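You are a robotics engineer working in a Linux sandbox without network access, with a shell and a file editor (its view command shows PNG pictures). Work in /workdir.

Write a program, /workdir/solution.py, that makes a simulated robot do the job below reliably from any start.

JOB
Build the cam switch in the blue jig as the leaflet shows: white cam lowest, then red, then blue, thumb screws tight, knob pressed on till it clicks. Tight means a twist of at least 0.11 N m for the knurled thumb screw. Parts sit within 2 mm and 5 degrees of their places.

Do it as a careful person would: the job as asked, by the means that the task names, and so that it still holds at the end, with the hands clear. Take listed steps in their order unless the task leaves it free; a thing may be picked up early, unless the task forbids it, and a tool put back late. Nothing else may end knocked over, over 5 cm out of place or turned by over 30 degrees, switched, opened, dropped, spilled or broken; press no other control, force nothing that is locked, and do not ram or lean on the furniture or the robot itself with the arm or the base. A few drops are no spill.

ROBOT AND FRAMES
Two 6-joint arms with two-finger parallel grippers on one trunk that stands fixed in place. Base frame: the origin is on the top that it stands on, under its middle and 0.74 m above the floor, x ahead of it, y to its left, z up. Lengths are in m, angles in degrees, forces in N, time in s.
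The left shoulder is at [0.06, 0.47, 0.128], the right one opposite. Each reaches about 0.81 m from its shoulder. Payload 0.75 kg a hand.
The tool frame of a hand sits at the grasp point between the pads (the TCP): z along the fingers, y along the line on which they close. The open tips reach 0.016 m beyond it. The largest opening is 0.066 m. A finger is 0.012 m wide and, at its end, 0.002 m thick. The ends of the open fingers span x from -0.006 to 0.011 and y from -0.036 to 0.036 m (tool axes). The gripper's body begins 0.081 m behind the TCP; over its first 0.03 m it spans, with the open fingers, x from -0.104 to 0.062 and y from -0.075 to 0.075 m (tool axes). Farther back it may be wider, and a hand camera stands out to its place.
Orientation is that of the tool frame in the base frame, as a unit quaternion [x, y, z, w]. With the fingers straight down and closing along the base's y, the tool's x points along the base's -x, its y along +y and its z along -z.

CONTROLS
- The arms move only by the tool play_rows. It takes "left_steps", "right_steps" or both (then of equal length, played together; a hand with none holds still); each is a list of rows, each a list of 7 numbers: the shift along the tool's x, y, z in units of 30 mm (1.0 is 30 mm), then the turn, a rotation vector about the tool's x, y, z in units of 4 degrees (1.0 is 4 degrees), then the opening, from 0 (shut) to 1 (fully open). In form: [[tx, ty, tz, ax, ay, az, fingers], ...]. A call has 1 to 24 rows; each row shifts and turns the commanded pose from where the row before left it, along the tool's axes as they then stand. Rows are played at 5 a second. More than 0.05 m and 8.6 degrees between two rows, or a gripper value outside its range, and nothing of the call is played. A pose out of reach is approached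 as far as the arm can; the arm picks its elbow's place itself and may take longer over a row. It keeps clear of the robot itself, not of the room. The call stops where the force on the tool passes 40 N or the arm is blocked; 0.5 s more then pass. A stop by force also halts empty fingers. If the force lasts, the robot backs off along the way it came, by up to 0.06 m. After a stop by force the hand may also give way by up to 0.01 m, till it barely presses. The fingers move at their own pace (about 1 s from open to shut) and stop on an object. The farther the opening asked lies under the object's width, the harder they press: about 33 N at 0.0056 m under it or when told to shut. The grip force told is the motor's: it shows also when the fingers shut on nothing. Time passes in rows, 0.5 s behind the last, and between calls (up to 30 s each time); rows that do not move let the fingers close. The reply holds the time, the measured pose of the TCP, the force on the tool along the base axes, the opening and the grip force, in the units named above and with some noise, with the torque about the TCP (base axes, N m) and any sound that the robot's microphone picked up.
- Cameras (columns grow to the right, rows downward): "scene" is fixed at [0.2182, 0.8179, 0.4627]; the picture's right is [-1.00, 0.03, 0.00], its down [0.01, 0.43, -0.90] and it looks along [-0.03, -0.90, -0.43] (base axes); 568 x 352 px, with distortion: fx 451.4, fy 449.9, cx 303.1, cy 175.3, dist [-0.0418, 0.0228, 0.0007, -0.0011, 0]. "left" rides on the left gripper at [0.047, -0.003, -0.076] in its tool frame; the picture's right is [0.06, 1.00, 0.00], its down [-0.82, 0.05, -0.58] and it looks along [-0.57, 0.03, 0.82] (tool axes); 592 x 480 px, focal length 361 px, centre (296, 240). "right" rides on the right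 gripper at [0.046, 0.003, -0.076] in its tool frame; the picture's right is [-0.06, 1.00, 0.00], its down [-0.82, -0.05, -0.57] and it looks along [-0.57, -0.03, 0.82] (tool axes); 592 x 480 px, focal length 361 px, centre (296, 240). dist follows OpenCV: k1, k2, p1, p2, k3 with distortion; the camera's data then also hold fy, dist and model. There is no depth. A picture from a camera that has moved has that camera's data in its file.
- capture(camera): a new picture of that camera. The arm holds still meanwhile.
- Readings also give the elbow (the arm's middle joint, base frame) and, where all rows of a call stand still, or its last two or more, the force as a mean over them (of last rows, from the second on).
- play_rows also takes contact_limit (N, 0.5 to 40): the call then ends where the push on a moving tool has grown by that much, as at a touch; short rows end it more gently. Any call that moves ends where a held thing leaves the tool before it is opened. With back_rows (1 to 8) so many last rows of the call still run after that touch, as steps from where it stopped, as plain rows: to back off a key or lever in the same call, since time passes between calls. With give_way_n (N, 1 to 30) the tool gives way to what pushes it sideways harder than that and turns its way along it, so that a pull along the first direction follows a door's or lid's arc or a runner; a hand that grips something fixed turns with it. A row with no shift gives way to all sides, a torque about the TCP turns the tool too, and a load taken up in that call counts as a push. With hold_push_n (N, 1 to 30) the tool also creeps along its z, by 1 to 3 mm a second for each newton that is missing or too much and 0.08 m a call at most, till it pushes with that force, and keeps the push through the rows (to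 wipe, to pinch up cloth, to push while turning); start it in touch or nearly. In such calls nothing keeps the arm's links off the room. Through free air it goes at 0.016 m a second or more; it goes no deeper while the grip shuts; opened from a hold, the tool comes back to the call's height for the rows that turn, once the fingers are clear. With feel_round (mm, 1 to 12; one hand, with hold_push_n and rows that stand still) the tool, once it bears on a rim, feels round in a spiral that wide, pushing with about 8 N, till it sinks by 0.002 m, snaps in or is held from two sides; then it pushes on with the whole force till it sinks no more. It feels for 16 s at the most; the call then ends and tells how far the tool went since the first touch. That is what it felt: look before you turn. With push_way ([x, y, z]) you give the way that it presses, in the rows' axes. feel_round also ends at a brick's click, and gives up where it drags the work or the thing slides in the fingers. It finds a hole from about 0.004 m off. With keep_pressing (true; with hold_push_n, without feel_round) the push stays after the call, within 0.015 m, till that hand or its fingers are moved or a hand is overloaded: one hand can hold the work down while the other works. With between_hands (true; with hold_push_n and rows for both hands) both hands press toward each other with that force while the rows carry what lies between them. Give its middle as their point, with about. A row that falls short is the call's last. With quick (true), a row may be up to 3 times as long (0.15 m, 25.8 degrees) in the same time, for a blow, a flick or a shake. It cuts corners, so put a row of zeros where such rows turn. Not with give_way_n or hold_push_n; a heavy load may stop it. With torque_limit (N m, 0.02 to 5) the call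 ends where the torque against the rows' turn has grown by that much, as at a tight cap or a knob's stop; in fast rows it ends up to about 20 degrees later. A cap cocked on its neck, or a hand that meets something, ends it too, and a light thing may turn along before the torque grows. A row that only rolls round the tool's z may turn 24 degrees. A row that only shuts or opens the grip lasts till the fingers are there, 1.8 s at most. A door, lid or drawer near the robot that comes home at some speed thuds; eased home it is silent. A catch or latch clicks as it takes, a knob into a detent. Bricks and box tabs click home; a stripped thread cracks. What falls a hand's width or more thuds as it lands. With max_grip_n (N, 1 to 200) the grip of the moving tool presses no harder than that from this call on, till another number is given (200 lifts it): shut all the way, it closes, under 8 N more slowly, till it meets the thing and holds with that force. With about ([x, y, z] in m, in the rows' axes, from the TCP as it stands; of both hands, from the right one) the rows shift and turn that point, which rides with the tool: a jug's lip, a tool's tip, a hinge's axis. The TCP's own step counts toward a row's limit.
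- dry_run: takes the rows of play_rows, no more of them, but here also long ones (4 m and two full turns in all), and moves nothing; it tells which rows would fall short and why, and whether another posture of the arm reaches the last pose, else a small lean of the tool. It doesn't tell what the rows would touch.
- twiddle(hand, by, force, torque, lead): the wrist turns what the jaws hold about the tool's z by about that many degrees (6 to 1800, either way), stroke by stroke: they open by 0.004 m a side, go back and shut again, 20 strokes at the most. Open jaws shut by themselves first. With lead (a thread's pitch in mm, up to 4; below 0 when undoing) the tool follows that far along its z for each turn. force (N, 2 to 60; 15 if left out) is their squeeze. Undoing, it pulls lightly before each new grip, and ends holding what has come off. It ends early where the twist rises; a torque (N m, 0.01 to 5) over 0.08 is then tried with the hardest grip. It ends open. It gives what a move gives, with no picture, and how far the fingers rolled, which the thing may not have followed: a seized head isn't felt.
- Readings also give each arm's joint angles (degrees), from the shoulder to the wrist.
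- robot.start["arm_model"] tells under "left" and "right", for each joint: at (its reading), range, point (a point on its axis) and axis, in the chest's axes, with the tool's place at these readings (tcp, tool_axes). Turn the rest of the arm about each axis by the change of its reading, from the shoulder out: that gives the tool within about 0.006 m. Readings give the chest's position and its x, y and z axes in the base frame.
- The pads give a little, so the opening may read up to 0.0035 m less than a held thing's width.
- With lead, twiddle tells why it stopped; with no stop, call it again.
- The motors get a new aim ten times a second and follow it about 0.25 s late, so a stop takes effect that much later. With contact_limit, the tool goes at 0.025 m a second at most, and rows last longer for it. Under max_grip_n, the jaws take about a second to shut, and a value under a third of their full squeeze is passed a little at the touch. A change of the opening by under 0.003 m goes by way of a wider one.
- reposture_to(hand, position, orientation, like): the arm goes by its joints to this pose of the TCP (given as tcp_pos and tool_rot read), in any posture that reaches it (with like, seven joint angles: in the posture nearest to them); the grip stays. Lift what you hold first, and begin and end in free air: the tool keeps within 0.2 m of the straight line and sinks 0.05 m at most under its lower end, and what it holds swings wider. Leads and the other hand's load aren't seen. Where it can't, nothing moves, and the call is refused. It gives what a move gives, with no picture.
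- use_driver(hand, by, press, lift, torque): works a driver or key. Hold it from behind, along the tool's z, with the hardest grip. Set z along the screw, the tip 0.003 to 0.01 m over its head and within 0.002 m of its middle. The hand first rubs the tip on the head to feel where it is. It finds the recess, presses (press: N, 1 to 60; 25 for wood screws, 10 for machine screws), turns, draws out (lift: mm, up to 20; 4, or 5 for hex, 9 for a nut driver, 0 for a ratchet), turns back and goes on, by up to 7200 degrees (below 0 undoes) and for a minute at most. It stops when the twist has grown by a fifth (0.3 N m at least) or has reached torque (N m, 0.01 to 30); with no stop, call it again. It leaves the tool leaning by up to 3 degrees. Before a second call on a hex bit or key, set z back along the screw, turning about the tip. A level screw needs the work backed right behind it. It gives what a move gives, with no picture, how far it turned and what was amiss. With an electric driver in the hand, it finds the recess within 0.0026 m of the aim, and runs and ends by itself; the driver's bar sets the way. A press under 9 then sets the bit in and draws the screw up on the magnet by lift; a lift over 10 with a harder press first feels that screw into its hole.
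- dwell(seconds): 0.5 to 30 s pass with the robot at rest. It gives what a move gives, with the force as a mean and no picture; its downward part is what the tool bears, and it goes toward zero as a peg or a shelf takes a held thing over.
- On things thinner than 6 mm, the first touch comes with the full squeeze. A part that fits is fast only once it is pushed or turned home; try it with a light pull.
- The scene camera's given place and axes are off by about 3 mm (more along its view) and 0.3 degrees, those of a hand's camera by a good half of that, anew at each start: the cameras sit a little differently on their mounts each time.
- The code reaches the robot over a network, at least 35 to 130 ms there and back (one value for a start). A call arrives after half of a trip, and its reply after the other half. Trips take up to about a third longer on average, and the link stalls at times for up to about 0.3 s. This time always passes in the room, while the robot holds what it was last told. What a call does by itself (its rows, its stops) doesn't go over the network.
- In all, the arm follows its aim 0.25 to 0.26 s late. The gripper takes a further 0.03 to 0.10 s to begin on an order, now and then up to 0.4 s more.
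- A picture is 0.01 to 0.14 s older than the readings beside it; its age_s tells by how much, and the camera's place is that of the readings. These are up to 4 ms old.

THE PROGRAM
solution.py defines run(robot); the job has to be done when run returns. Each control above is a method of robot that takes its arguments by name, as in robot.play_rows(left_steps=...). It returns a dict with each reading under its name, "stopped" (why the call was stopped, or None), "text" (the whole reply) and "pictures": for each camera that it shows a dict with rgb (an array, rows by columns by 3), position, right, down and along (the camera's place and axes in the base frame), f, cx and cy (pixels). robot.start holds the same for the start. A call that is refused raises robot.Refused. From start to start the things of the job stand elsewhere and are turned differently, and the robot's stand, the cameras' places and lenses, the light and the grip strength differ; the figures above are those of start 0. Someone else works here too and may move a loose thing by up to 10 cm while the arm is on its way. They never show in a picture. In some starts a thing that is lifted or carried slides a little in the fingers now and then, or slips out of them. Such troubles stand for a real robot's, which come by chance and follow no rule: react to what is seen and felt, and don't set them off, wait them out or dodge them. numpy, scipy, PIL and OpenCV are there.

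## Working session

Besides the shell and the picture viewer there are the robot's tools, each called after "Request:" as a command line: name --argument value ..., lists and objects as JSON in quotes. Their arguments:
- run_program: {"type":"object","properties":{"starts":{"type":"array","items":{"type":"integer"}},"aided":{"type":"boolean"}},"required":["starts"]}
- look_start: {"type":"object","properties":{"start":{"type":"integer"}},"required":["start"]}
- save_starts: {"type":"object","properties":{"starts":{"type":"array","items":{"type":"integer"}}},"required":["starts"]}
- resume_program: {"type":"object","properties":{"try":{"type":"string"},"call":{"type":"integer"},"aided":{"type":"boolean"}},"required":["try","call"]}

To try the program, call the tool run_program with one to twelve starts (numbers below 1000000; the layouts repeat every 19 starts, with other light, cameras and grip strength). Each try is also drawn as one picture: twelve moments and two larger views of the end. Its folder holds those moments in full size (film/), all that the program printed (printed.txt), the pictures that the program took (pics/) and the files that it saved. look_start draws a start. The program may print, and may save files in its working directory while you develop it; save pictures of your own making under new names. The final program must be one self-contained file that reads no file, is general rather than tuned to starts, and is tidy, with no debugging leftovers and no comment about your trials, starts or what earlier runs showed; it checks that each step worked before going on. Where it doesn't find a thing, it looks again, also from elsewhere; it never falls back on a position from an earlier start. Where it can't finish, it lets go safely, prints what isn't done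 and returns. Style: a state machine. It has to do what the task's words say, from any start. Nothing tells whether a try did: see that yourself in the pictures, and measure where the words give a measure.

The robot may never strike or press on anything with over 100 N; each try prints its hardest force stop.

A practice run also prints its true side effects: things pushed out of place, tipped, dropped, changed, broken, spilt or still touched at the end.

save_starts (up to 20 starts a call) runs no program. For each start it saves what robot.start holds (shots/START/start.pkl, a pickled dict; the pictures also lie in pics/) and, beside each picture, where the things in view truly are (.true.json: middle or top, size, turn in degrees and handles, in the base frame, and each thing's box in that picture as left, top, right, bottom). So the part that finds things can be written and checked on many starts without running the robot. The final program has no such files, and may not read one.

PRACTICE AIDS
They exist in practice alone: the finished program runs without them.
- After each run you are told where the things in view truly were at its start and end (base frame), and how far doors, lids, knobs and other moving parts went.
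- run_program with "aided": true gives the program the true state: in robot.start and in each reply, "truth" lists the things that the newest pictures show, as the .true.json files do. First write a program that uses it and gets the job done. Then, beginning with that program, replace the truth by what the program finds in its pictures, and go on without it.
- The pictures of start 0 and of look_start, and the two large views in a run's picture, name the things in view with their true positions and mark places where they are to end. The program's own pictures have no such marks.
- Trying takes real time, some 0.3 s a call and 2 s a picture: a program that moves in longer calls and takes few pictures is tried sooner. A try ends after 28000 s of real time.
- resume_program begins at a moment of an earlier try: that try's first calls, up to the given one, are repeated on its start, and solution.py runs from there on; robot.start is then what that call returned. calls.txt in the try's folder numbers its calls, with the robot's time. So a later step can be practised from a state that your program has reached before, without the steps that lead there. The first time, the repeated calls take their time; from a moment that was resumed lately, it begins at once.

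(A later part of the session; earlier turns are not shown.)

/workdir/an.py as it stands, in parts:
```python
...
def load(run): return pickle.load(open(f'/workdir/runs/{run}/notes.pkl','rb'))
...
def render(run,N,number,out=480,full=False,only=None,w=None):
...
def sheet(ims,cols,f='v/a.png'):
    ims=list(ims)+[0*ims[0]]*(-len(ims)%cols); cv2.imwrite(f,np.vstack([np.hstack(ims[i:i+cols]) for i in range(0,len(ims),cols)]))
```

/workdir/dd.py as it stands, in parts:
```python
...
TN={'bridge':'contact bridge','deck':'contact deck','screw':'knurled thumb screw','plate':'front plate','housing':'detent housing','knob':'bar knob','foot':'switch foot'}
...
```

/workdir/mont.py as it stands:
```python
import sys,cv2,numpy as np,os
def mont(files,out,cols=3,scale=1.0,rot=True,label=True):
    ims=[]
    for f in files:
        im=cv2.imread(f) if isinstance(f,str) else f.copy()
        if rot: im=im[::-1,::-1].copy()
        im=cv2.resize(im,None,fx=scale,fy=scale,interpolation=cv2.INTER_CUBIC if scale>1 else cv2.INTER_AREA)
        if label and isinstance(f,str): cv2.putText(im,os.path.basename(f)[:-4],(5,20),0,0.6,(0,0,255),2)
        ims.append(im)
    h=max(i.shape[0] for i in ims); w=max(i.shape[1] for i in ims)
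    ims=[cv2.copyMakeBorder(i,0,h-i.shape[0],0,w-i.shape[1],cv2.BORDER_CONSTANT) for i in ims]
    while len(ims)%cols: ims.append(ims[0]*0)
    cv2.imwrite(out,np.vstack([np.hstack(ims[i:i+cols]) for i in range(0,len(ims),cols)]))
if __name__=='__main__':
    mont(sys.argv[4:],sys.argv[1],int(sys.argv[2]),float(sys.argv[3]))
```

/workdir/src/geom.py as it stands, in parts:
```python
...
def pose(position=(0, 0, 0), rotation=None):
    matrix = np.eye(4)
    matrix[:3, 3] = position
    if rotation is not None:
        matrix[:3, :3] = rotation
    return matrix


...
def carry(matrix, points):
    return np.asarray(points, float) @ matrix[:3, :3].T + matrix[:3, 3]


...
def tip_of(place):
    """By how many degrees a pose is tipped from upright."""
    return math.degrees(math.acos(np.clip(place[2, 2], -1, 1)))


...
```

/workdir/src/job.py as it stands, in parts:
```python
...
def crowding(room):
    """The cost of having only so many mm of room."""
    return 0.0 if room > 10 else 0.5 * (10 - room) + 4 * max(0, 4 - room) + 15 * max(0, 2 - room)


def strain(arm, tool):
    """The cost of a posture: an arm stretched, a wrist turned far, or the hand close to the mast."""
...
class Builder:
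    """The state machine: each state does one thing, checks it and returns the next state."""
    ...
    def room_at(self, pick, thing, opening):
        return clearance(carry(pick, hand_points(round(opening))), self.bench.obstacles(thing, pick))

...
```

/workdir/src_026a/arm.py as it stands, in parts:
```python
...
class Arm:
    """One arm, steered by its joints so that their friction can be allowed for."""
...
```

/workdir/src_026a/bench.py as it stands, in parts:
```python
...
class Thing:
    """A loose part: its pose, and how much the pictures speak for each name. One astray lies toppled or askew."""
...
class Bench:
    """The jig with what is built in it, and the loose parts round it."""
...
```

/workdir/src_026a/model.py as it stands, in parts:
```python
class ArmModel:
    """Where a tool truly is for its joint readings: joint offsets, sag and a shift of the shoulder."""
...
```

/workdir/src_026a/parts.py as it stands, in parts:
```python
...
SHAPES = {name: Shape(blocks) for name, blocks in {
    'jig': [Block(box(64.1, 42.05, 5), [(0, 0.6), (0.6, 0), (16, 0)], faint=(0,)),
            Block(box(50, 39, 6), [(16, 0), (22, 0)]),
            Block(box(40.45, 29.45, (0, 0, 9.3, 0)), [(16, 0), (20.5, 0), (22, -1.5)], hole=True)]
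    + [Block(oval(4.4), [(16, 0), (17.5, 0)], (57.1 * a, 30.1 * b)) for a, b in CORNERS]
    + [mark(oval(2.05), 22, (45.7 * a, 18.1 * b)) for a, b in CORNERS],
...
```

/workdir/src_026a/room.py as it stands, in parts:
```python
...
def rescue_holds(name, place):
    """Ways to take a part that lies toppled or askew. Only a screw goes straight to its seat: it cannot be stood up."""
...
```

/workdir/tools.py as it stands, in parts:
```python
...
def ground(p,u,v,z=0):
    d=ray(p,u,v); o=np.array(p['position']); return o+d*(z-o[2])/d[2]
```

Request:
run_program --starts '[0,1,2,3,4,5,7,10,11,12,14,16]' --aided true

```text
start 0: the program ran to its end; ended at 528 s after 231 calls; force stops 0; side effects: none; picture: runs/026_start0/film.png
truly, at the start (base frame, m): switch foot middle [0.183, -0.086, 0.014], turned 89.0 degrees; contact deck middle [0.175, -0.185, 0.012], turned 73.0 degrees; white cam middle [0.254, 0.0, 0.013], turned 81.0 degrees; contact bridge middle [0.204, -0.018, 0.007], turned 70.0 degrees; contact bridge middle [0.262, 0.074, 0.007], turned 55.0 degrees; contact deck middle [0.087, -0.296, 0.012], turned 94.0 degrees; red cam middle [0.303, 0.023, 0.013], turned 92.0 degrees; contact bridge middle [0.199, 0.116, 0.007], turned 118.0 degrees; contact bridge middle [0.186, 0.174, 0.007], turned 83.0 degrees; contact deck middle [0.001, -0.157, 0.012], turned 82.0 degrees; blue cam middle [0.313, 0.126, 0.013], turned -177.0 degrees; contact bridge middle [0.142, 0.166, 0.007], turned 109.0 degrees; contact bridge middle [0.153, 0.248, 0.007], turned 54.0 degrees; detent housing middle [0.296, -0.182, 0.01], turned 75.0 degrees; star wheel middle [0.295, 0.268, 0.02], turned 87.0 degrees; front plate middle [-0.022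, -0.256, 0.007], turned 86.0 degrees
truly, at the end (base frame, m): switch foot middle [0.183, -0.086, 0.014], turned 89.0 degrees; contact deck middle [0.175, -0.185, 0.012], turned 73.0 degrees; white cam middle [0.237, -0.258, 0.013], turned -115.0 degrees; contact bridge middle [0.254, 0.023, 0.005], turned 31.0 degrees; contact bridge middle [0.262, 0.074, 0.007], turned 55.0 degrees; contact deck middle [0.087, -0.296, 0.012], turned 94.0 degrees; red cam middle [0.303, 0.023, 0.013], turned 92.0 degrees; contact bridge middle [0.199, 0.116, 0.007], turned 118.0 degrees; contact bridge middle [0.186, 0.174, 0.007], turned 83.0 degrees; contact deck middle [0.001, -0.157, 0.012], turned 82.0 degrees; blue cam middle [0.313, 0.126, 0.013], turned -177.0 degrees; contact bridge middle [0.142, 0.166, 0.007], turned 109.0 degrees; contact bridge middle [0.164, 0.234, 0.007], turned 90.0 degrees; detent housing middle [0.296, -0.182, 0.01], turned 75.0 degrees; star wheel middle [0.295, 0.268, 0.02], turned 87.0 degrees; front plate middle [-0.022, -0.256, 0.007], turned 86.0 degrees
bridge:other/1 white cam:up/1 screw:held/1
['finish', 0]

start 1: the program ran to its end; ended at 493 s after 230 calls; force stops 0; side effects: none; picture: runs/026_start1/film.png
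truly, at the start (base frame, m): switch foot middle [0.254, -0.042, 0.014], turned 83.0 degrees; contact deck middle [0.239, -0.136, 0.012], turned 100.0 degrees; white cam middle [0.308, 0.056, 0.013], turned 78.0 degrees; contact bridge middle [0.168, 0.012, 0.007], turned 122.0 degrees; contact bridge middle [0.213, 0.03, 0.007], turned 92.0 degrees; contact deck middle [0.166, -0.295, 0.012], turned 101.0 degrees; red cam middle [0.175, 0.119, 0.013], turned 27.0 degrees; contact bridge middle [0.229, 0.165, 0.007], turned 72.0 degrees; contact bridge middle [0.174, 0.07, 0.007], turned 101.0 degrees; contact deck middle [-0.029, -0.194, 0.012], turned 96.0 degrees; blue cam middle [0.247, 0.246, 0.013], turned 166.0 degrees; contact bridge middle [0.183, 0.251, 0.007], turned 91.0 degrees; contact bridge middle [0.165, 0.215, 0.007], turned 111.0 degrees; detent housing middle [0.28, -0.235, 0.01], turned 88.0 degrees; star wheel middle [0.303, 0.3, 0.02], turned 76.0 degrees; front plate middle [0.038, -0.285, 0.007], turned 54.0 degrees
truly, at the end (base frame, m): switch foot middle [0.254, -0.042, 0.014], turned 83.0 degrees; contact deck middle [0.239, -0.136, 0.012], turned 100.0 degrees; white cam middle [0.308, 0.056, 0.013], turned 78.0 degrees; contact bridge middle [0.168, 0.012, 0.007], turned 122.0 degrees; contact bridge middle [0.213, 0.03, 0.007], turned 92.0 degrees; contact deck middle [0.166, -0.295, 0.012], turned 101.0 degrees; red cam middle [0.175, 0.119, 0.013], turned 27.0 degrees; contact bridge middle [0.226, 0.155, 0.005], turned -108.0 degrees; contact bridge middle [0.048, -0.149, 0.007], turned 49.0 degrees; contact deck middle [-0.029, -0.194, 0.012], turned 96.0 degrees; blue cam middle [0.147, 0.12, 0.013], turned -54.0 degrees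; contact bridge middle [0.031, 0.246, 0.007], turned -100.0 degrees; contact bridge middle [0.165, 0.215, 0.007], turned 111.0 degrees; detent housing middle [0.28, -0.235, 0.01], turned 88.0 degrees; star wheel middle [0.303, 0.3, 0.02], turned 76.0 degrees; front plate middle [0.038, -0.285, 0.007], turned 54.0 degrees
bridge:other/1 blue cam:up/1 screw:other/1
['finish', 0]

start 2: the program ran to its end; ended at 712 s after 305 calls; force stops 0; side effects: none; picture: runs/026_start2/film.png
truly, at the start (base frame, m): switch foot middle [0.262, -0.069, 0.014], turned 126.0 degrees; contact deck middle [0.148, -0.14, 0.012], turned 101.0 degrees; white cam middle [0.174, 0.021, 0.013], turned 133.0 degrees; contact bridge middle [0.256, 0.048, 0.007], turned 101.0 degrees; contact bridge middle [0.115, 0.1, 0.007], turned 104.0 degrees; contact deck middle [0.144, -0.28, 0.012], turned 62.0 degrees; red cam middle [0.297, 0.102, 0.013], turned 60.0 degrees; contact bridge middle [0.216, 0.152, 0.007], turned 138.0 degrees; contact bridge middle [0.113, 0.162, 0.007], turned 93.0 degrees; contact deck middle [0.057, -0.146, 0.012], turned 110.0 degrees; blue cam middle [0.295, 0.17, 0.013], turned 144.0 degrees; contact bridge middle [0.21, 0.241, 0.007], turned 69.0 degrees; contact bridge middle [0.151, 0.221, 0.007], turned 101.0 degrees; detent housing middle [0.3, -0.263, 0.01], turned 72.0 degrees; star wheel middle [0.267, 0.296, 0.02], turned 135.0 degrees; front plate middle [0.008, -0.31, 0.007], turned 116.0 degrees
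truly, at the end (base frame, m): switch foot middle [0.262, -0.069, 0.014], turned 126.0 degrees; contact deck middle [0.148, -0.14, 0.012], turned 101.0 degrees; white cam middle [0.174, 0.021, 0.013], turned 133.0 degrees; contact bridge middle [0.256, 0.048, 0.007], turned 101.0 degrees; contact bridge middle [0.163, 0.09, 0.007], turned 60.0 degrees; contact deck middle [0.144, -0.28, 0.012], turned 62.0 degrees; red cam middle [0.297, 0.102, 0.013], turned 60.0 degrees; contact bridge middle [0.216, 0.152, 0.007], turned 138.0 degrees; contact bridge middle [0.113, 0.162, 0.007], turned 93.0 degrees; contact deck middle [0.057, -0.146, 0.012], turned 110.0 degrees; blue cam middle [0.243, -0.338, 0.013], turned 122.0 degrees; contact bridge middle [0.212, 0.239, 0.007], turned 69.0 degrees; detent housing middle [0.3, -0.263, 0.01], turned 72.0 degrees; star wheel middle [0.267, 0.296, 0.02], turned 135.0 degrees; front plate middle [0.008, -0.31, 0.007], turned 116.0 degrees; dial ring middle [0.151, 0.312, 0.005], turned 115.0 degrees
bridge:other/1 blue cam:up/3 screw:held/2
['finish', 0]

start 3: the program ran to its end; ended at 340 s after 159 calls; force stops 0; side effects: none; picture: runs/026_start3/film.png
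truly, at the start (base frame, m): switch foot middle [0.048, 0.156, 0.014], turned -68.0 degrees; contact deck middle [0.15, 0.199, 0.012], turned -97.0 degrees; white cam middle [-0.008, -0.083, 0.013], turned -102.0 degrees; contact bridge middle [0.259, -0.071, 0.007], turned -121.0 degrees; contact deck middle [0.128, 0.306, 0.012], turned -66.0 degrees; red cam middle [0.121, -0.033, 0.013], turned -97.0 degrees; contact bridge middle [0.169, -0.084, 0.007], turned -119.0 degrees; contact deck middle [0.251, 0.122, 0.012], turned -50.0 degrees; blue cam middle [-0.018, -0.13, 0.013], turned -36.0 degrees; detent housing middle [0.036, 0.286, 0.01], turned -73.0 degrees; star wheel middle [0.05, -0.28, 0.02], turned -54.0 degrees; front plate middle [0.237, 0.262, 0.007], turned -96.0 degrees; dial ring middle [0.207, -0.31, 0.005], turned -79.0 degrees; knurled thumb screw middle [0.251, -0.121, 0.054], turned -90.0 degrees; knurled thumb screw middle [0.251, -0.169, 0.054], turned -90.0 degrees; bar knob middle [0.308, -0.278, 0.014], turned -57.0 degrees
truly, at the end (base frame, m): switch foot middle [0.048, 0.156, 0.014], turned -68.0 degrees; contact deck middle [0.15, 0.199, 0.012], turned -97.0 degrees; white cam middle [-0.008, -0.083, 0.013], turned -102.0 degrees; contact bridge middle [0.083, -0.118, 0.007], turned -61.0 degrees; contact bridge middle [0.259, -0.071, 0.007], turned -121.0 degrees; contact deck middle [0.128, 0.306, 0.012], turned -66.0 degrees; red cam middle [0.121, -0.033, 0.013], turned -97.0 degrees; contact bridge middle [0.169, -0.084, 0.007], turned -119.0 degrees; contact bridge middle [0.06, -0.155, 0.007], turned 60.0 degrees; contact deck middle [0.251, 0.122, 0.012], turned -50.0 degrees; blue cam middle [-0.018, -0.13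, 0.013], turned -36.0 degrees; contact bridge middle [0.133, -0.178, 0.007], turned -85.0 degrees; detent housing middle [0.036, 0.286, 0.01], turned -73.0 degrees; star wheel middle [0.15, -0.22, 0.02], turned 32.0 degrees; front plate middle [0.237, 0.262, 0.007], turned -96.0 degrees; dial ring middle [0.207, -0.31, 0.005], turned -79.0 degrees
bridge:nodrop/1 star wheel:up/0 screw:other/2
['finish', 0]

start 4: the program ran to its end; ended at 525 s after 253 calls; force stops 0; side effects: none; picture: runs/026_start4/film.png
truly, at the start (base frame, m): switch foot middle [0.259, -0.061, 0.014], turned 117.0 degrees; contact deck middle [0.227, -0.171, 0.012], turned 113.0 degrees; white cam middle [0.151, 0.054, 0.013], turned 108.0 degrees; contact bridge middle [0.264, 0.101, 0.007], turned 62.0 degrees; contact bridge middle [0.159, 0.11, 0.007], turned 103.0 degrees; contact deck middle [0.146, -0.315, 0.012], turned 63.0 degrees; red cam middle [0.277, 0.171, 0.013], turned 90.0 degrees; contact bridge middle [0.216, 0.102, 0.007], turned 86.0 degrees; contact bridge middle [0.044, 0.063, 0.007], turned 82.0 degrees; contact deck middle [0.014, -0.142, 0.012], turned 99.0 degrees; blue cam middle [0.223, 0.256, 0.013], turned -169.0 degrees; contact bridge middle [0.188, 0.143, 0.007], turned 112.0 degrees; contact bridge middle [0.12, 0.239, 0.007], turned 70.0 degrees; detent housing middle [0.237, -0.302, 0.01], turned 102.0 degrees; star wheel middle [0.271, 0.29, 0.02], turned 87.0 degrees; front plate middle [-0.056, -0.243, 0.007], turned 78.0 degrees
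truly, at the end (base frame, m): switch foot middle [0.259, -0.061, 0.014], turned 117.0 degrees; contact deck middle [0.227, -0.171, 0.012], turned 113.0 degrees; contact bridge middle [0.264, 0.101, 0.007], turned 62.0 degrees; contact bridge middle [0.159, 0.11, 0.007], turned 103.0 degrees; contact deck middle [0.146, -0.315, 0.012], turned 63.0 degrees; red cam middle [0.277, 0.171, 0.013], turned 90.0 degrees; contact bridge middle [0.216, 0.102, 0.007], turned 86.0 degrees; contact bridge middle [0.094, -0.146, 0.007], turned 25.0 degrees; contact deck middle [0.014, -0.142, 0.012], turned 99.0 degrees; blue cam middle [0.223, 0.256, 0.013], turned -169.0 degrees; contact bridge middle [0.188, 0.143, 0.007], turned 112.0 degrees; contact bridge middle [0.262, 0.04, 0.007], turned 129.0 degrees; detent housing middle [0.237, -0.302, 0.01], turned 102.0 degrees; star wheel middle [0.271, 0.29, 0.02], turned 87.0 degrees; front plate middle [-0.056, -0.243, 0.007], turned 78.0 degrees; dial ring middle [0.134, 0.296, 0.005], turned 119.0 degrees
  place = agreed((views + [view])[:2], name, spot, self.bench.scene()) if views else None
            ~~~~~~^^^^^^^^^^^^^^^^^^^^^^^^^^^^^^^^^^^^^^^^^^^^^^^^^^^^^^
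  File "solution.py", line 887, in agreed
    found.append((math.sqrt(values[-1] * values[-2]), place))
                  ~~~~~~~~~^^^^^^^^^^^^^^^^^^^^^^^^^
ValueError: math domain error

['seek', 0]

start 5: the program ran to its end; ended at 645 s after 261 calls; force stops 0; side effects: none; picture: runs/026_start5/film.png
truly, at the start (base frame, m): switch foot middle [0.116, 0.0, 0.014], turned -94.0 degrees; contact deck middle [0.062, 0.118, 0.012], turned -87.0 degrees; white cam middle [0.061, -0.071, 0.013], turned -82.0 degrees; contact bridge middle [0.056, -0.138, 0.007], turned -49.0 degrees; contact bridge middle [0.189, -0.114, 0.007], turned -70.0 degrees; contact deck middle [0.156, 0.223, 0.012], turned -97.0 degrees; red cam middle [0.01, -0.101, 0.013], turned -125.0 degrees; contact bridge middle [0.149, -0.179, 0.007], turned -105.0 degrees; contact bridge middle [0.134, -0.096, 0.007], turned -88.0 degrees; contact deck middle [0.215, 0.067, 0.012], turned -90.0 degrees; blue cam middle [-0.012, -0.198, 0.013], turned 12.0 degrees; contact bridge middle [0.081, -0.199, 0.007], turned -81.0 degrees; contact bridge middle [0.178, -0.217, 0.007], turned -75.0 degrees; detent housing middle [0.061, 0.276, 0.01], turned -117.0 degrees; star wheel middle [0.064, -0.315, 0.02], turned -101.0 degrees; front plate middle [0.263, 0.286, 0.007], turned -123.0 degrees
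truly, at the end (base frame, m): switch foot middle [0.116, 0.0, 0.014], turned -94.0 degrees; contact deck middle [0.062, 0.118, 0.012], turned -87.0 degrees; white cam middle [0.061, -0.071, 0.013], turned -82.0 degrees; contact bridge middle [0.056, -0.138, 0.007], turned -49.0 degrees; contact bridge middle [0.24, 0.146, 0.005], turned 20.0 degrees; contact deck middle [0.156, 0.223, 0.012], turned -97.0 degrees; red cam middle [0.01, -0.101, 0.013], turned -125.0 degrees; contact bridge middle [0.149, -0.179, 0.007], turned -105.0 degrees; contact bridge middle [0.134, -0.096, 0.007], turned -88.0 degrees; contact deck middle [0.215, 0.067, 0.012], turned -90.0 degrees; blue cam middle [-0.012, -0.198, 0.013], turned 12.0 degrees; contact bridge middle [0.099, -0.226, 0.007], turned -90.0 degrees; contact bridge middle [0.178, -0.217, 0.007], turned -75.0 degrees; detent housing middle [0.061, 0.276, 0.01], turned -117.0 degrees; star wheel middle [0.064, -0.315, 0.02], turned -101.0 degrees; front plate middle [0.31, -0.015, 0.007], turned -90.0 degrees
bridge:other/1 plate:up/1 screw:held/2
['finish', 0]

start 7: the program ran to its end; ended at 947 s after 374 calls; force stops 0; side effects: none; picture: runs/026_start7/film.png
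truly, at the start (base frame, m): switch foot middle [0.291, -0.092, 0.014], turned 106.0 degrees; contact deck middle [0.156, -0.167, 0.012], turned 117.0 degrees; white cam middle [0.306, 0.078, 0.013], turned 130.0 degrees; contact bridge middle [0.124, 0.069, 0.007], turned 94.0 degrees; contact bridge middle [0.189, 0.012, 0.007], turned 115.0 degrees; contact deck middle [0.17, -0.27, 0.012], turned 90.0 degrees; red cam middle [0.306, 0.124, 0.013], turned 68.0 degrees; contact bridge middle [0.159, 0.118, 0.007], turned 95.0 degrees; contact bridge middle [0.189, 0.173, 0.007], turned 82.0 degrees; contact deck middle [0.041, -0.201, 0.012], turned 60.0 degrees; blue cam middle [0.179, 0.225, 0.013], turned -169.0 degrees; contact bridge middle [0.226, 0.251, 0.007], turned 86.0 degrees; contact bridge middle [0.234, 0.09, 0.007], turned 94.0 degrees; detent housing middle [0.283, -0.229, 0.01], turned 122.0 degrees; star wheel middle [0.284, 0.292, 0.02], turned 89.0 degrees; front plate middle [0.048, -0.342, 0.007], turned 100.0 degrees
truly, at the end (base frame, m): switch foot middle [0.291, -0.092, 0.014], turned 106.0 degrees; contact deck middle [0.156, -0.167, 0.012], turned 117.0 degrees; white cam middle [0.306, 0.078, 0.013], turned 130.0 degrees; contact bridge middle [0.272, 0.158, 0.007], turned -179.0 degrees; contact bridge middle [0.197, 0.021, 0.007], turned 117.0 degrees; contact deck middle [0.276, 0.021, 0.012], turned -31.0 degrees; red cam middle [0.308, 0.123, 0.013], turned 69.0 degrees; contact bridge middle [0.159, 0.118, 0.007], turned 95.0 degrees; contact bridge middle [0.189, 0.173, 0.007], turned 82.0 degrees; contact deck middle [0.041, -0.201, 0.012], turned 60.0 degrees; blue cam middle [0.179, 0.225, 0.013], turned -169.0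 degrees; contact bridge middle [0.226, 0.251, 0.007], turned 86.0 degrees; contact bridge middle [0.234, 0.09, 0.007], turned 94.0 degrees; detent housing middle [0.283, -0.229, 0.01], turned 122.0 degrees; star wheel middle [0.284, 0.292, 0.02], turned 89.0 degrees; front plate middle [0.048, -0.342, 0.007], turned 100.0 degrees
bridge:up/1 deck:up/1 screw:other/4
['finish', 0]

start 10: the program ran to its end; ended at 578 s after 243 calls; force stops 2, the hardest at 52 N; side effects: none; picture: runs/026_start10/film.png
truly, at the start (base frame, m): switch foot middle [0.038, 0.14, 0.014], turned -113.0 degrees; contact deck middle [0.151, 0.158, 0.012], turned -120.0 degrees; white cam middle [0.071, -0.041, 0.013], turned -39.0 degrees; contact bridge middle [0.205, -0.075, 0.007], turned -114.0 degrees; contact bridge middle [0.154, -0.101, 0.007], turned -110.0 degrees; contact deck middle [0.135, 0.293, 0.012], turned -85.0 degrees; red cam middle [0.16, -0.162, 0.013], turned -143.0 degrees; contact bridge middle [0.119, -0.047, 0.007], turned -56.0 degrees; contact bridge middle [0.032, -0.086, 0.007], turned -85.0 degrees; contact deck middle [0.269, 0.119, 0.012], turned -70.0 degrees; blue cam middle [0.022, -0.187, 0.013], turned -53.0 degrees; contact bridge middle [0.078, -0.236, 0.007], turned -81.0 degrees; contact bridge middle [0.103, -0.152, 0.007], turned -66.0 degrees; detent housing middle [0.037, 0.28, 0.01], turned -102.0 degrees; star wheel middle [-0.014, -0.267, 0.02], turned -67.0 degrees; front plate middle [0.343, 0.31, 0.007], turned -90.0 degrees
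truly, at the end (base frame, m): switch foot middle [0.038, 0.14, 0.014], turned -113.0 degrees; contact deck middle [0.151, 0.158, 0.012], turned -120.0 degrees; white cam middle [0.071, -0.041, 0.013], turned -39.0 degrees; contact bridge middle [0.205, -0.075, 0.007], turned -114.0 degrees; contact bridge middle [0.154, -0.101, 0.007], turned -110.0 degrees; contact deck middle [0.135, 0.293, 0.012], turned -85.0 degrees; red cam middle [0.126, -0.294, 0.013], turned -119.0 degrees; contact bridge middle [0.119, -0.047, 0.007], turned -56.0 degrees; contact bridge middle [0.126, -0.226, 0.007], turned -82.0 degrees; contact deck middle [0.269, 0.119, 0.012], turned -70.0 degrees; blue cam middle [0.022, -0.187, 0.013], turned -53.0 degrees; contact bridge middle [0.078, -0.236, 0.007], turned -81.0 degrees; contact bridge middle [0.103, -0.152, 0.007], turned -66.0 degrees; detent housing middle [0.037, 0.28, 0.01], turned -102.0 degrees; star wheel middle [-0.014, -0.267, 0.02], turned -67.0 degrees; front plate middle [0.343, 0.31, 0.007], turned -90.0 degrees
bridge:up/0 red cam:nodrop/1 screw:held/5
['finish', 0]

start 11: the program ran to its end; ended at 487 s after 219 calls; force stops 0; side effects: none; picture: runs/026_start11/film.png
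truly, at the start (base frame, m): switch foot middle [0.081, 0.083, 0.014], turned -80.0 degrees; contact deck middle [0.163, 0.183, 0.012], turned -84.0 degrees; white cam middle [0.117, 0.004, 0.013], turned -41.0 degrees; contact bridge middle [0.087, -0.068, 0.007], turned -62.0 degrees; contact bridge middle [0.156, -0.067, 0.007], turned -80.0 degrees; contact deck middle [0.16, 0.295, 0.012], turned -120.0 degrees; red cam middle [-0.01, -0.158, 0.013], turned -137.0 degrees; contact bridge middle [0.099, -0.169, 0.007], turned -107.0 degrees; contact bridge middle [0.069, -0.134, 0.007], turned -125.0 degrees; contact deck middle [0.342, 0.12, 0.012], turned -65.0 degrees; blue cam middle [0.14, -0.119, 0.013], turned -8.0 degrees; contact bridge middle [0.081, -0.249, 0.007], turned -75.0 degrees; contact bridge middle [0.269, -0.211, 0.007], turned -84.0 degrees; detent housing middle [0.056, 0.282, 0.01], turned -96.0 degrees; star wheel middle [-0.015, -0.268, 0.02], turned -99.0 degrees; front plate middle [0.331, 0.226, 0.007], turned -69.0 degrees
truly, at the end (base frame, m): switch foot middle [0.081, 0.083, 0.014], turned -80.0 degrees; contact deck middle [0.163, 0.183, 0.012], turned -84.0 degrees; white cam middle [0.117, 0.004, 0.013], turned -41.0 degrees; contact bridge middle [0.15, -0.268, 0.007], turned 42.0 degrees; contact bridge middle [0.156, -0.067, 0.007], turned -80.0 degrees; contact deck middle [0.16, 0.295, 0.012], turned -120.0 degrees; red cam middle [0.274, -0.326, 0.013], turned 2.0 degrees; contact bridge middle [0.099, -0.169, 0.007], turned -107.0 degrees; contact bridge middle [0.069, -0.134, 0.007], turned -125.0 degrees; contact deck middle [0.342, 0.12, 0.012], turned -65.0 degrees; blue cam middle [0.14, -0.119, 0.013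], turned -8.0 degrees; contact bridge middle [0.081, -0.249, 0.007], turned -75.0 degrees; contact bridge middle [0.269, -0.211, 0.007], turned -84.0 degrees; detent housing middle [0.056, 0.282, 0.01], turned -96.0 degrees; star wheel middle [-0.015, -0.268, 0.02], turned -99.0 degrees; front plate middle [0.331, 0.226, 0.007], turned -69.0 degrees
bridge:up/0 red cam:up/1 screw:held/2
['finish', 0]

start 12: the program ran to its end; ended at 652 s after 267 calls; force stops 0; side effects: none; picture: runs/026_start12/film.png
truly, at the start (base frame, m): switch foot middle [0.001, 0.162, 0.014], turned -79.0 degrees; contact deck middle [0.145, 0.166, 0.012], turned -96.0 degrees; white cam middle [0.012, -0.105, 0.013], turned -63.0 degrees; contact bridge middle [0.128, -0.008, 0.007], turned -115.0 degrees; contact bridge middle [0.255, -0.017, 0.007], turned -87.0 degrees; contact deck middle [0.175, 0.3, 0.012], turned -51.0 degrees; red cam middle [0.131, -0.131, 0.013], turned -91.0 degrees; contact bridge middle [0.106, -0.076, 0.007], turned -87.0 degrees; contact bridge middle [0.176, -0.128, 0.007], turned -78.0 degrees; contact deck middle [0.271, 0.073, 0.012], turned -72.0 degrees; blue cam middle [0.078, -0.161, 0.013], turned -47.0 degrees; contact bridge middle [0.146, -0.27, 0.007], turned -87.0 degrees; contact bridge middle [0.146, -0.192, 0.007], turned -64.0 degrees; detent housing middle [0.016, 0.272, 0.01], turned -76.0 degrees; star wheel middle [-0.006, -0.282, 0.02], turned -72.0 degrees; front plate middle [0.27, 0.317, 0.007], turned -115.0 degrees
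truly, at the end (base frame, m): switch foot middle [0.001, 0.162, 0.014], turned -79.0 degrees; contact deck middle [0.145, 0.166, 0.012], turned -96.0 degrees; white cam middle [0.012, -0.105, 0.013], turned -63.0 degrees; contact bridge middle [0.3, -0.023, 0.007], turned 149.0 degrees; contact bridge middle [0.22, 0.231, 0.005], turned -173.0 degrees; contact deck middle [0.175, 0.3, 0.012], turned -51.0 degrees; red cam middle [0.3, 0.19, 0.013], turned -160.0 degrees; contact bridge middle [0.106, -0.076, 0.007], turned -87.0 degrees; contact bridge middle [0.176, -0.128, 0.007], turned -78.0 degrees; contact deck middle [0.271, 0.073, 0.012], turned -72.0 degrees; blue cam middle [0.078, -0.161, 0.013], turned -47.0 degrees; contact bridge middle [0.146, -0.27, 0.007], turned -87.0 degrees; contact bridge middle [0.146, -0.192, 0.007], turned -64.0 degrees; detent housing middle [0.016, 0.272, 0.01], turned -76.0 degrees; star wheel middle [-0.006, -0.282, 0.02], turned -72.0 degrees; front plate middle [0.27, 0.317, 0.007], turned -115.0 degrees
bridge:other/1 red cam:up/1 screw:held/2
['finish', 0]

start 14: the program ran to its end; ended at 552 s after 245 calls; force stops 0; side effects: none; picture: runs/026_start14/film.png
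truly, at the start (base frame, m): switch foot middle [0.209, -0.057, 0.014], turned 95.0 degrees; contact deck middle [0.158, -0.182, 0.012], turned 59.0 degrees; white cam middle [0.326, 0.026, 0.013], turned 120.0 degrees; contact bridge middle [0.21, 0.101, 0.007], turned 109.0 degrees; contact bridge middle [0.268, 0.018, 0.007], turned 120.0 degrees; contact deck middle [0.117, -0.307, 0.012], turned 95.0 degrees; red cam middle [0.163, 0.052, 0.013], turned 60.0 degrees; contact bridge middle [0.218, 0.032, 0.007], turned 82.0 degrees; contact bridge middle [0.072, 0.07, 0.007], turned 110.0 degrees; contact deck middle [0.04, -0.146, 0.012], turned 124.0 degrees; blue cam middle [0.217, 0.236, 0.013], turned 131.0 degrees; contact bridge middle [0.151, 0.094, 0.007], turned 87.0 degrees; contact bridge middle [0.121, 0.183, 0.007], turned 105.0 degrees; detent housing middle [0.274, -0.161, 0.01], turned 57.0 degrees; star wheel middle [0.162, 0.353, 0.02], turned 83.0 degrees; front plate middle [0.031, -0.286, 0.007], turned 68.0 degrees
truly, at the end (base frame, m): switch foot middle [0.209, -0.057, 0.014], turned 95.0 degrees; contact deck middle [0.158, -0.182, 0.012], turned 59.0 degrees; white cam middle [0.326, 0.026, 0.013], turned 120.0 degrees; contact bridge middle [0.21, 0.101, 0.007], turned 109.0 degrees; contact bridge middle [0.268, 0.018, 0.007], turned 120.0 degrees; contact deck middle [0.117, -0.307, 0.012], turned 95.0 degrees; red cam middle [0.163, 0.052, 0.013], turned 60.0 degrees; contact bridge middle [0.218, 0.032, 0.007], turned 82.0 degrees; contact bridge middle [0.199, 0.159, 0.007], turned -1.0 degrees; contact deck middle [0.04, -0.146, 0.012], turned 124.0 degrees; blue cam middle [0.216, 0.236, 0.013], turned 131.0 degrees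; contact bridge middle [0.151, 0.094, 0.007], turned 87.0 degrees; contact bridge middle [0.121, 0.182, 0.007], turned 105.0 degrees; detent housing middle [0.274, -0.161, 0.01], turned 57.0 degrees; star wheel middle [0.165, 0.301, 0.02], turned 150.0 degrees; front plate middle [0.031, -0.286, 0.007], turned 68.0 degrees
bridge:nodrop/1 star wheel:nodrop/1 screw:held/3
['finish', 0]

start 16: the program ran to its end; ended at 562 s after 229 calls; force stops 0; side effects: none; picture: runs/026_start16/film.png
truly, at the start (base frame, m): switch foot middle [0.282, -0.117, 0.014], turned 128.0 degrees; contact deck middle [0.173, -0.125, 0.012], turned 76.0 degrees; white cam middle [0.253, 0.091, 0.013], turned 97.0 degrees; contact bridge middle [0.297, 0.046, 0.007], turned 68.0 degrees; contact bridge middle [0.187, 0.064, 0.007], turned 60.0 degrees; contact deck middle [0.133, -0.295, 0.012], turned 85.0 degrees; red cam middle [0.304, 0.118, 0.013], turned 91.0 degrees; contact bridge middle [0.222, 0.145, 0.007], turned 63.0 degrees; contact bridge middle [0.14, 0.182, 0.007], turned 80.0 degrees; contact deck middle [0.033, -0.21, 0.012], turned 94.0 degrees; blue cam middle [0.317, 0.212, 0.013], turned 165.0 degrees; contact bridge middle [0.218, 0.216, 0.007], turned 65.0 degrees; contact bridge middle [0.069, 0.21, 0.007], turned 86.0 degrees; detent housing middle [0.284, -0.266, 0.01], turned 96.0 degrees; star wheel middle [0.26, 0.305, 0.02], turned 81.0 degrees; front plate middle [0.043, -0.302, 0.007], turned 56.0 degrees
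truly, at the end (base frame, m): switch foot middle [0.282, -0.117, 0.014], turned 128.0 degrees; contact deck middle [0.173, -0.125, 0.012], turned 76.0 degrees; white cam middle [0.318, 0.047, 0.013], turned 26.0 degrees; contact bridge middle [0.221, 0.085, 0.007], turned 63.0 degrees; contact bridge middle [0.26, 0.018, 0.007], turned -151.0 degrees; contact deck middle [0.133, -0.295, 0.012], turned 85.0 degrees; red cam middle [0.304, 0.118, 0.013], turned 91.0 degrees; contact bridge middle [0.222, 0.145, 0.007], turned 63.0 degrees; contact bridge middle [0.14, 0.182, 0.007], turned 80.0 degrees; contact deck middle [0.033, -0.21, 0.012], turned 94.0 degrees; blue cam middle [0.317, 0.212, 0.013], turned 165.0 degrees; contact bridge middle [0.218, 0.216, 0.007], turned 65.0 degrees; contact bridge middle [0.069, 0.21, 0.007], turned 86.0 degrees; detent housing middle [0.2, 0.021, 0.01], turned 90.0 degrees; star wheel middle [0.26, 0.305, 0.02], turned 81.0 degrees; front plate middle [0.043, -0.302, 0.007], turned 56.0 degrees
bridge:up/1 housing:up/1 screw:other/1
['finish', 0]
```

```bash
cd /workdir && export OMP_NUM_THREADS=1 && cat > rs.py <<'E'
"""rs.py RUN [starts]: short account of each recovery"""
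from an import *
from dd import TN
for r in sorted(glob.glob(f'runs/{sys.argv[1]}_start*/notes.pkl'),key=lambda r:int(r.split('start')[1].split('/')[0])):
    r=r.split('/')[1]
    if sys.argv[2:] and r.split('start')[1] not in sys.argv[2:]: continue
    N,C=load(r); line=None
    for n in N:
        w,a=n[3],n[4:]
        if w=='DROP':
            if line: print(line)
            line=f'{r[9:]} {a[0]} c{n[2]}:'; k0=n[1]
        elif line is None: continue
        elif w=='RESULT' or n[1]!=k0: print(line,'=>',a[1] if w=='RESULT' else 'built'); line=None
        elif w=='state' and n[0] in('seek','let_go','set_down','give_up','bring','mend','insert','check'): line+=' '+n[0]
        elif w=='agreed': line+=f' A#{n[2]}'+('-' if a[2] is None else f'({a[1]:.0f} t{tip_of(a[2]):.0f} {a[2][0,3]:.0f},{a[2][1,3]:.0f})')
        elif w=='plan': pk=a[3]@a[4]; line+=f' P(c{a[0]:.0f} {a[1][0]} t{tip_of(a[3]):.0f} {a[3][0,3]:.0f},{a[3][1,3]:.0f} tilt{np.degrees(np.arcsin(pk[2,0])):.0f} w{a[5]:.0f})'
        elif w=='grip': line+=f' g{a[0]:.1f}'
        elif w=='stopped': line+=f' STOP#{n[2]}{str(a[0])[:30]}'
        elif w=='fit' and a[0] in('placed','held'): line+=f' {a[0][0]}#{a[1]}:{a[4]:.2f}'
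    if line: print(line)
E
python rs.py 026
```

```text
0 bridge c62: mend seek A#82(7 t95 250,15) P(c102 l t0 154,244 tilt0 w24) g23.0 h#93:0.81 bring => other
0 white cam c122: mend seek A#139(14 t88 117,-156) P(c13 r t88 117,-156 tilt15 w24) p#143:0.77 p#145:0.62 g21.0 set_down seek => up
0 screw c182: mend seek A#199(11 t88 140,104) P(c23 l t88 140,104 tilt-42 w16) p#205:0.69 p#207:0.78 g14.2 h#215:0.81 bring => held
1 bridge c62: mend seek A#86(4 t179 51,-149) P(c101 l t0 187,255 tilt0 w24) g22.9 h#100:0.79 bring => other
1 blue cam c130: mend seek A#147(14 t90 259,205) P(c7 l t90 259,205 tilt35 w23) p#152:0.76 p#154:0.74 g22.0 set_down => up
1 screw c185: mend seek A#203(14 t86 87,244) P(c106 l t0 52,122 tilt0 w16) g14.7 h#214:0.79 bring => other
2 bridge c62: mend seek A#83(4 t177 147,-184) P(c105 l t0 116,100 tilt0 w24) g22.7 h#98:0.80 bring => other
2 blue cam c123: mend seek A#144(14 t91 210,-179) P(c60 r t91 210,-179 tilt15 w29) p#148:0.66 P(c67 r t91 208,-180 tilt15 w29) p#152:0.71 p#155:0.66 g22.7 set_down seek A#182(15 t91 220,-186) P(c15 r t91 220,-186 tilt15 w23) p#186:0.74 p#188:0.72 g21.1 set_down seek => up
2 screw c227: mend seek A#244(14 t86 161,191) P(c49 l t86 161,191 tilt0 w15) p#248:0.61 p#250:0.63 g14.5 set_down seek A#275(15 t85 254,122) P(c43 l t85 254,122 tilt-42 w16) p#281:0.66 p#283:0.67 g14.2 h#289:0.82 bring => held
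3 star wheel c85: mend seek => up
3 screw c110: mend seek A#127(13 t87 130,-174) P(c56 r t87 130,-174 tilt25 w15) p#132:0.65 P(c111 r t0 251,-125 tilt0 w16) g14.7 h#144:0.75 bring => other
4 bridge c89: mend seek => up
4 knob c116: mend seek A#137(22 t113 125,-163) P(c171 r t113 125,-163 tilt35 w44) p#142:0.83 p#145:0.80 let_go seek A#159(22 t113 124,-163) P(c105 r t113 124,-163 tilt15 w44) p#163:0.77 p#166:0.79 let_go P(c128 r t112 125,-163 tilt-30 w44) p#174:0.78 p#177:0.81 let_go P(c154 r t113 125,-163 tilt15 w44) p#199:0.80 p#202:0.78 let_go P(c160 r t112 124,-163 tilt-48 w44) p#225:0.80 p#228:0.74 g40.6 set_down seek
5 bridge c64: mend seek A#85(5 t91 233,149) P(c102 r t0 77,-198 tilt0 w24) g22.9 h#100:0.74 bring => other
5 plate c129: mend seek A#149(34 t8 133,-11) P(c-6 r t8 133,-11 tilt0 w58) p#153:0.81 p#156:0.81 g57.1 set_down => up
5 screw c184: mend seek A#201(15 t86 190,156) P(c46 l t86 190,156 tilt-0 w15) p#205:0.49 p#208:0.51 g14.1 set_down seek A#233(13 t85 350,243) P(c21 l t85 350,243 tilt-42 w16) p#238:0.72 p#240:0.76 g14.2 h#245:0.80 bring => held
7 bridge c61: mend seek A#75(10 t90 292,139) P(c15 l t90 292,139 tilt35 w24) p#80:0.85 p#82:0.82 g22.8 set_down => up
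7 deck c129: mend seek A#149(28 t22 187,7) P(c-1 l t22 187,7 tilt0 w58) p#153:0.75 p#156:0.78 g57.3 set_down => up
7 screw c184: mend seek A#213- A#225- A#237- A#249(6 t78 215,-91) P(c59 r t78 215,-91 tilt0 w15) p#253:0.76 p#256:0.67 g15.0 set_down seek A#280(7 t84 234,-325) P(c45 r t84 234,-325 tilt0 w15) p#284:0.61 p#286:0.65 g14.5 set_down seek A#312(17 t85 97,-229) P(c54 r t85 97,-229 tilt-0 w53) p#316:0.80 p#318:0.77 g14.2 set_down seek A#343(16 t87 189,-247) P(c106 l t0 45,119 tilt0 w16) g14.9 h#359:0.80 bring => other
10 bridge c62: mend seek => up
10 screw c112: mend seek A#134- A#149(7 t89 353,-48) P(c23 r t89 353,-48 tilt-42 w16) p#154:0.59 p#157:0.63 g0.0 let_go P(c46 r t89 357,-46 tilt-42 w16) p#169:0.22 seek A#178(6 t85 381,-38) P(c27 r t85 381,-38 tilt-42 w16) STOP#182stopped in row 13 (right hand) p#186:0.56 p#188:0.52 g0.0 let_go P(c49 r t85 386,-40 tilt-42 w16) p#202:0.23 seek A#211(4 t90 394,-43) P(c27 r t90 394,-43 tilt-48 w16) p#216:0.46 p#218:0.42 g13.4 h#223:0.50 bring STOP#226stopped in row 4 (right hand): STOP#239stopped in row 4 (right hand): => held
11 bridge c63: mend seek => up
11 red cam c88: mend seek A#105(13 t89 190,-263) P(c5 r t89 190,-263 tilt35 w24) p#110:0.77 p#112:0.70 g22.1 set_down => up
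11 screw c141: mend seek A#158(17 t86 153,-181) P(c57 r t86 153,-181 tilt0 w53) p#162:0.56 p#165:0.71 g14.5 set_down seek A#190(13 t87 292,-298) P(c28 r t87 292,-298 tilt-42 w16) p#196:0.74 p#198:0.76 g14.5 h#203:0.94 bring => held
12 bridge c61: mend seek A#82(6 t93 215,231) P(c104 r t0 132,-5 tilt0 w10) g8.9 h#98:0.83 bring => other
12 red cam c127: mend seek A#148(16 t91 319,178) P(c21 l t91 319,178 tilt25 w24) p#153:0.70 p#155:0.69 g21.9 set_down => up
12 screw c191: mend seek A#208(10 t87 204,-256) P(c55 r t87 204,-256 tilt-0 w53) p#212:0.70 p#215:0.67 g14.7 set_down seek A#239(13 t86 298,-260) P(c18 r t86 298,-260 tilt-42 w16) p#245:0.79 p#247:0.65 g14.5 h#251:0.90 bring => held
14 screw c117: mend seek A#148- A#157- A#175(9 t86 90,288) P(c51 l t86 90,288 tilt-15 w15) p#179:0.51 p#182:0.64 let_go P(c68 l t87 89,287 tilt-0 w15) p#191:0.58 p#194:0.54 g14.5 set_down seek A#218(10 t84 344,219) P(c19 l t84 344,219 tilt-42 w16) p#223:0.77 p#225:0.82 g14.7 h#229:0.65 bring => held
16 bridge c61: mend seek A#78(7 t92 205,91) P(c29 l t92 205,91 tilt25 w24) p#82:0.93 p#85:0.90 g23.1 set_down seek => up
16 housing c121: mend seek A#142(43 t0 309,36) P(c13 l t0 309,36 tilt15 w58) p#146:0.72 p#149:0.74 g57.5 set_down => up
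16 screw c177: mend seek A#194- A#203(9 t84 207,104) P(c106 l t0 51,121 tilt0 w16) g14.5 h#214:0.85 bring => other
```

```bash
cd /workdir && export OMP_NUM_THREADS=1 && cat > off.py <<'E'
from an import *
def builder_at(run,call):
    N,C=load(run); M=[n for n in N if n[3]=='map']; m=[n for n in M if n[2]>=call][0]
    b=Builder.__new__(Builder); b.arms=[]
    for h,(e,l,mt) in zip(('left','right'),m[7]):
        a=Arm.__new__(Arm); a.hand,a.side=h,1 if h=='left' else -1; a.model=ArmModel(a.side); a.model.errors,a.lags,a.mount=e,l,mt; b.arms.append(a)
    B=b.bench=Bench([a.model for a in b.arms]); B.calibration.jig=m[4]; B.built=m[6]; b.failed=[]
    B.ground.depth=[n for n in M if n[8] is not None and n[2]<=m[2]][-1][8].astype(np.float32)
    for n,p,v in m[5]: t=Thing(n,p,tip_of(p)>8); t.votes=v; B.things.append(t)
    S=[n for n in N if n[3]=='saved'][-1][4]; B.ground.green,B.ground.covered=[np.unpackbits(x).reshape(280,200)>0 for x in S['ground']]
    return b
E
cat > _b.py <<'E'
from off import *
for r,c,name in [(5,85,'bridge'),(12,82,'bridge'),(1,86,'bridge'),(2,83,'bridge'),(1,203,'screw'),(16,203,'screw'),(7,343,'screw')]:
    b=builder_at(f'026_start{r}',c); t=[t for t in b.bench.things if t.astray and t.name==name][0]; print(r,name,t.pose[:3,3].round(),t.pose[:3,2].round(1),'low',carry(t.pose,SHAPES[name].corners)[:,2].min().round(1))
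    H=rescue_holds(name,t.pose); L=[]
    for a in b.arms:
        for h in H:
            pk=t.pose@h.taking; s=strain(a,pk); rm=b.room_at(pk,t,min(h.span+7,66)); L.append((h.cost+100+s+crowding(rm),a.hand[0],h.cost+100,s,rm,np.degrees(np.arcsin(pk[2,0]))))
    print('  ',len(H),[(l[1],*np.round(l[2:]).tolist()) for l in sorted(L)[:5]])
E
python _b.py; python an.py 026_start10 0 | tail -22 | cut -c1-420;  python an.py 026_start4 0 | grep -A0 "grasp" | tail -5 | cut -c1-400
```

```text
5 bridge [233. 149.   5.] [ 0.8 -0.6 -0. ] low -0.9
   0 []
12 bridge [215. 231.   4.] [ 1.   0.3 -0. ] low -1.7
   0 []
1 bridge [  51. -149.   11.] [ 0. -0. -1.] low -3.1
   0 []
2 bridge [ 147. -184.   12.] [-0. -0. -1.] low -2.4
   0 []
1 screw [ 87. 244.   1.] [-1.   0.2  0.1] low -1.1
   48 [('l', 50.0, 2.0, -2.0, -0.0), ('l', 50.0, 4.0, -2.0, 0.0), ('l', 63.0, 11.0, -1.0, -48.0), ('l', 52.0, 2.0, -2.0, 15.0), ('l', 52.0, 4.0, -2.0, -15.0)]
16 screw [207. 104.   1.] [ 1.  -0.1  0.1] low -1.7
   48 [('l', 4.0, 7.0, -2.0, -42.0), ('l', 5.0, 8.0, -1.0, -48.0), ('l', 46.0, 2.0, -0.0, 35.0), ('l', 45.0, 4.0, -0.0, 25.0), ('l', 53.0, 3.0, -0.0, -30.0)]
7 screw [ 189. -247.   -2.] [ 0.5 -0.8  0.1] low -4.2
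   0 []
[0 choose t396 c169]
[0 seek t396 c169] agreed screw 5.8 [[  0.6   0.7  -0.3 380.7]
 [ -0.2  -0.1  -1.  -37.6]
 [ -0.7   0.7   0.1   9.9]
 [  0.    0.    0.    1. ]]
[0 choose t429 c178] cost 26.9 right screw at [381. -38.] tilt 43 w15.6 o27.190234547044508
[0 approach t429 c180] stopped stopped in row 13 (right hand): the force on the tool passed its limit at 40 N (the readings are from after the stop); the commanded pose is now the measured one [] #186placed 0.56/158[ 0.9  7.4  1.2  0.  -0.2 -0. ]
[0 grasp t459 c186] #188placed 0.52/158[ 4.5  1.6  1.1 -0.2  0.6 -0. ] s5.6@23 s2.8 s1.6 s1.3 s1.2 s1.2@23 sink31.6>34.7F7 sink28.6>30.6F4 grip 0.0 25.8 [ 0.3  1.5  0.6  0.1 -0.2  0.1]
[0 let_go t471 c195]
[0 choose t475 c197] cost 49.1 right screw at [386. -40.] tilt 43 w15.6 o27.19032566967062
[0 approach t475 c199] #202placed 0.23/157[ 4.   7.7 -1.9  1.8 -1.7  0. ]
[0 choose t477 c202]
[0 seek t477 c202] agreed screw 3.7 [[  0.6   0.8  -0.1 394.4]
 [ -0.1  -0.1  -1.  -42.7]
 [ -0.8   0.6   0.    7.8]
 [  0.    0.    0.    1. ]]
[0 choose t507 c211] cost 27.3 right screw at [394. -43.] tilt 42 w15.6 o27.13416224400249
[0 approach t507 c213] #216placed 0.46/156[ 0.8  4.5 -1.4  0.4 -0.8 -0. ]
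[0 grasp t534 c216] #218placed 0.42/150[-1.2  0.8 -1.1 -0.2 -0.4 -0. ] s2.0@13 s0.6 s0.6@14 sink24.8>25.1F5 grip 13.4 33.6 [ 0.8 -2.6  0.3 -0.9 -0.7 -0.2]
[0 lift t544 c221] doubt 0.5 0.6 [-17.9   8.8   2.3   0.1   0.1  -0. ] #223held 0.50/91[-2.1 -0.1 -1.5  0.4 -0.5 -0.4]
[0 bring t546 c223] stopped stopped in row 4 (right hand): the held thing left the tool; the commanded pose is now the measured one [] sink34.0>32.2F3 sink27.0>23.6F4 sink22.0>20.8F4 sink18.0>18.8F8 stopped stopped in row 4 (right hand): the force on the tool passed its limit at 52 N (the readings are from after the stop); the commanded pose is now the measured one [] RESULT screw held
[0 finish t570 c239]
[0 grasp t402 c174] #177placed 0.81/261[ 0.2  0.1 -0.   0.  -0.1 -0.1] s0.3@14 s0.3@14 sink21.9>32.4F27
--
[0 grasp t436 c199] #202placed 0.78/199[-0.  -0.1 -0.2  0.1  0.2  0.1] s1.1@14 s1.1@14 sink21.1>30.5F26
--
[0 grasp t466 c225] #228placed 0.74/134[-0.   0.1 -0.5  0.1 -0.2 -0.1] s0.9@11 s0.9@11 sink20.0>20.7F4 grip 40.6 33.0 [-0.3 -1.8  1.2  0.5  0.3  0.1]
```

```bash
cd /workdir && export OMP_NUM_THREADS=1 && cat > _b.py <<'E'
from an import *
ims=[]
for r,cs in [(10,(149,154,157,186,218)),(4,(142,145,166)),(1,(86,)),(2,(83,)),(16,(203,)),(14,(179,))]:
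    run=f'026_start{r}'; N,C=load(run)
    for c in cs: ims.append(render(run,N,c,400,full=r!=4,only=('placed','held')))
sheet(ims,4)
E
python _b.py; python an.py 026_start4 0 | grep -A0 "grasp" | tail -9 | head -3| cut -c1-400
```

```text
[0 grasp t305 c142] #145placed 0.80/203[ 0.2  0.1  0.  -0.   0.2  0. ] s1.4@13 s0.5 s0.5@13 sink17.9>24.3F16
--
[0 grasp t381 c163] #166placed 0.79/195[-0.2 -0.4  0.  -0.   0.4  0.1] s0.3@15 s0.3@15 sink21.4>30.6F25
```

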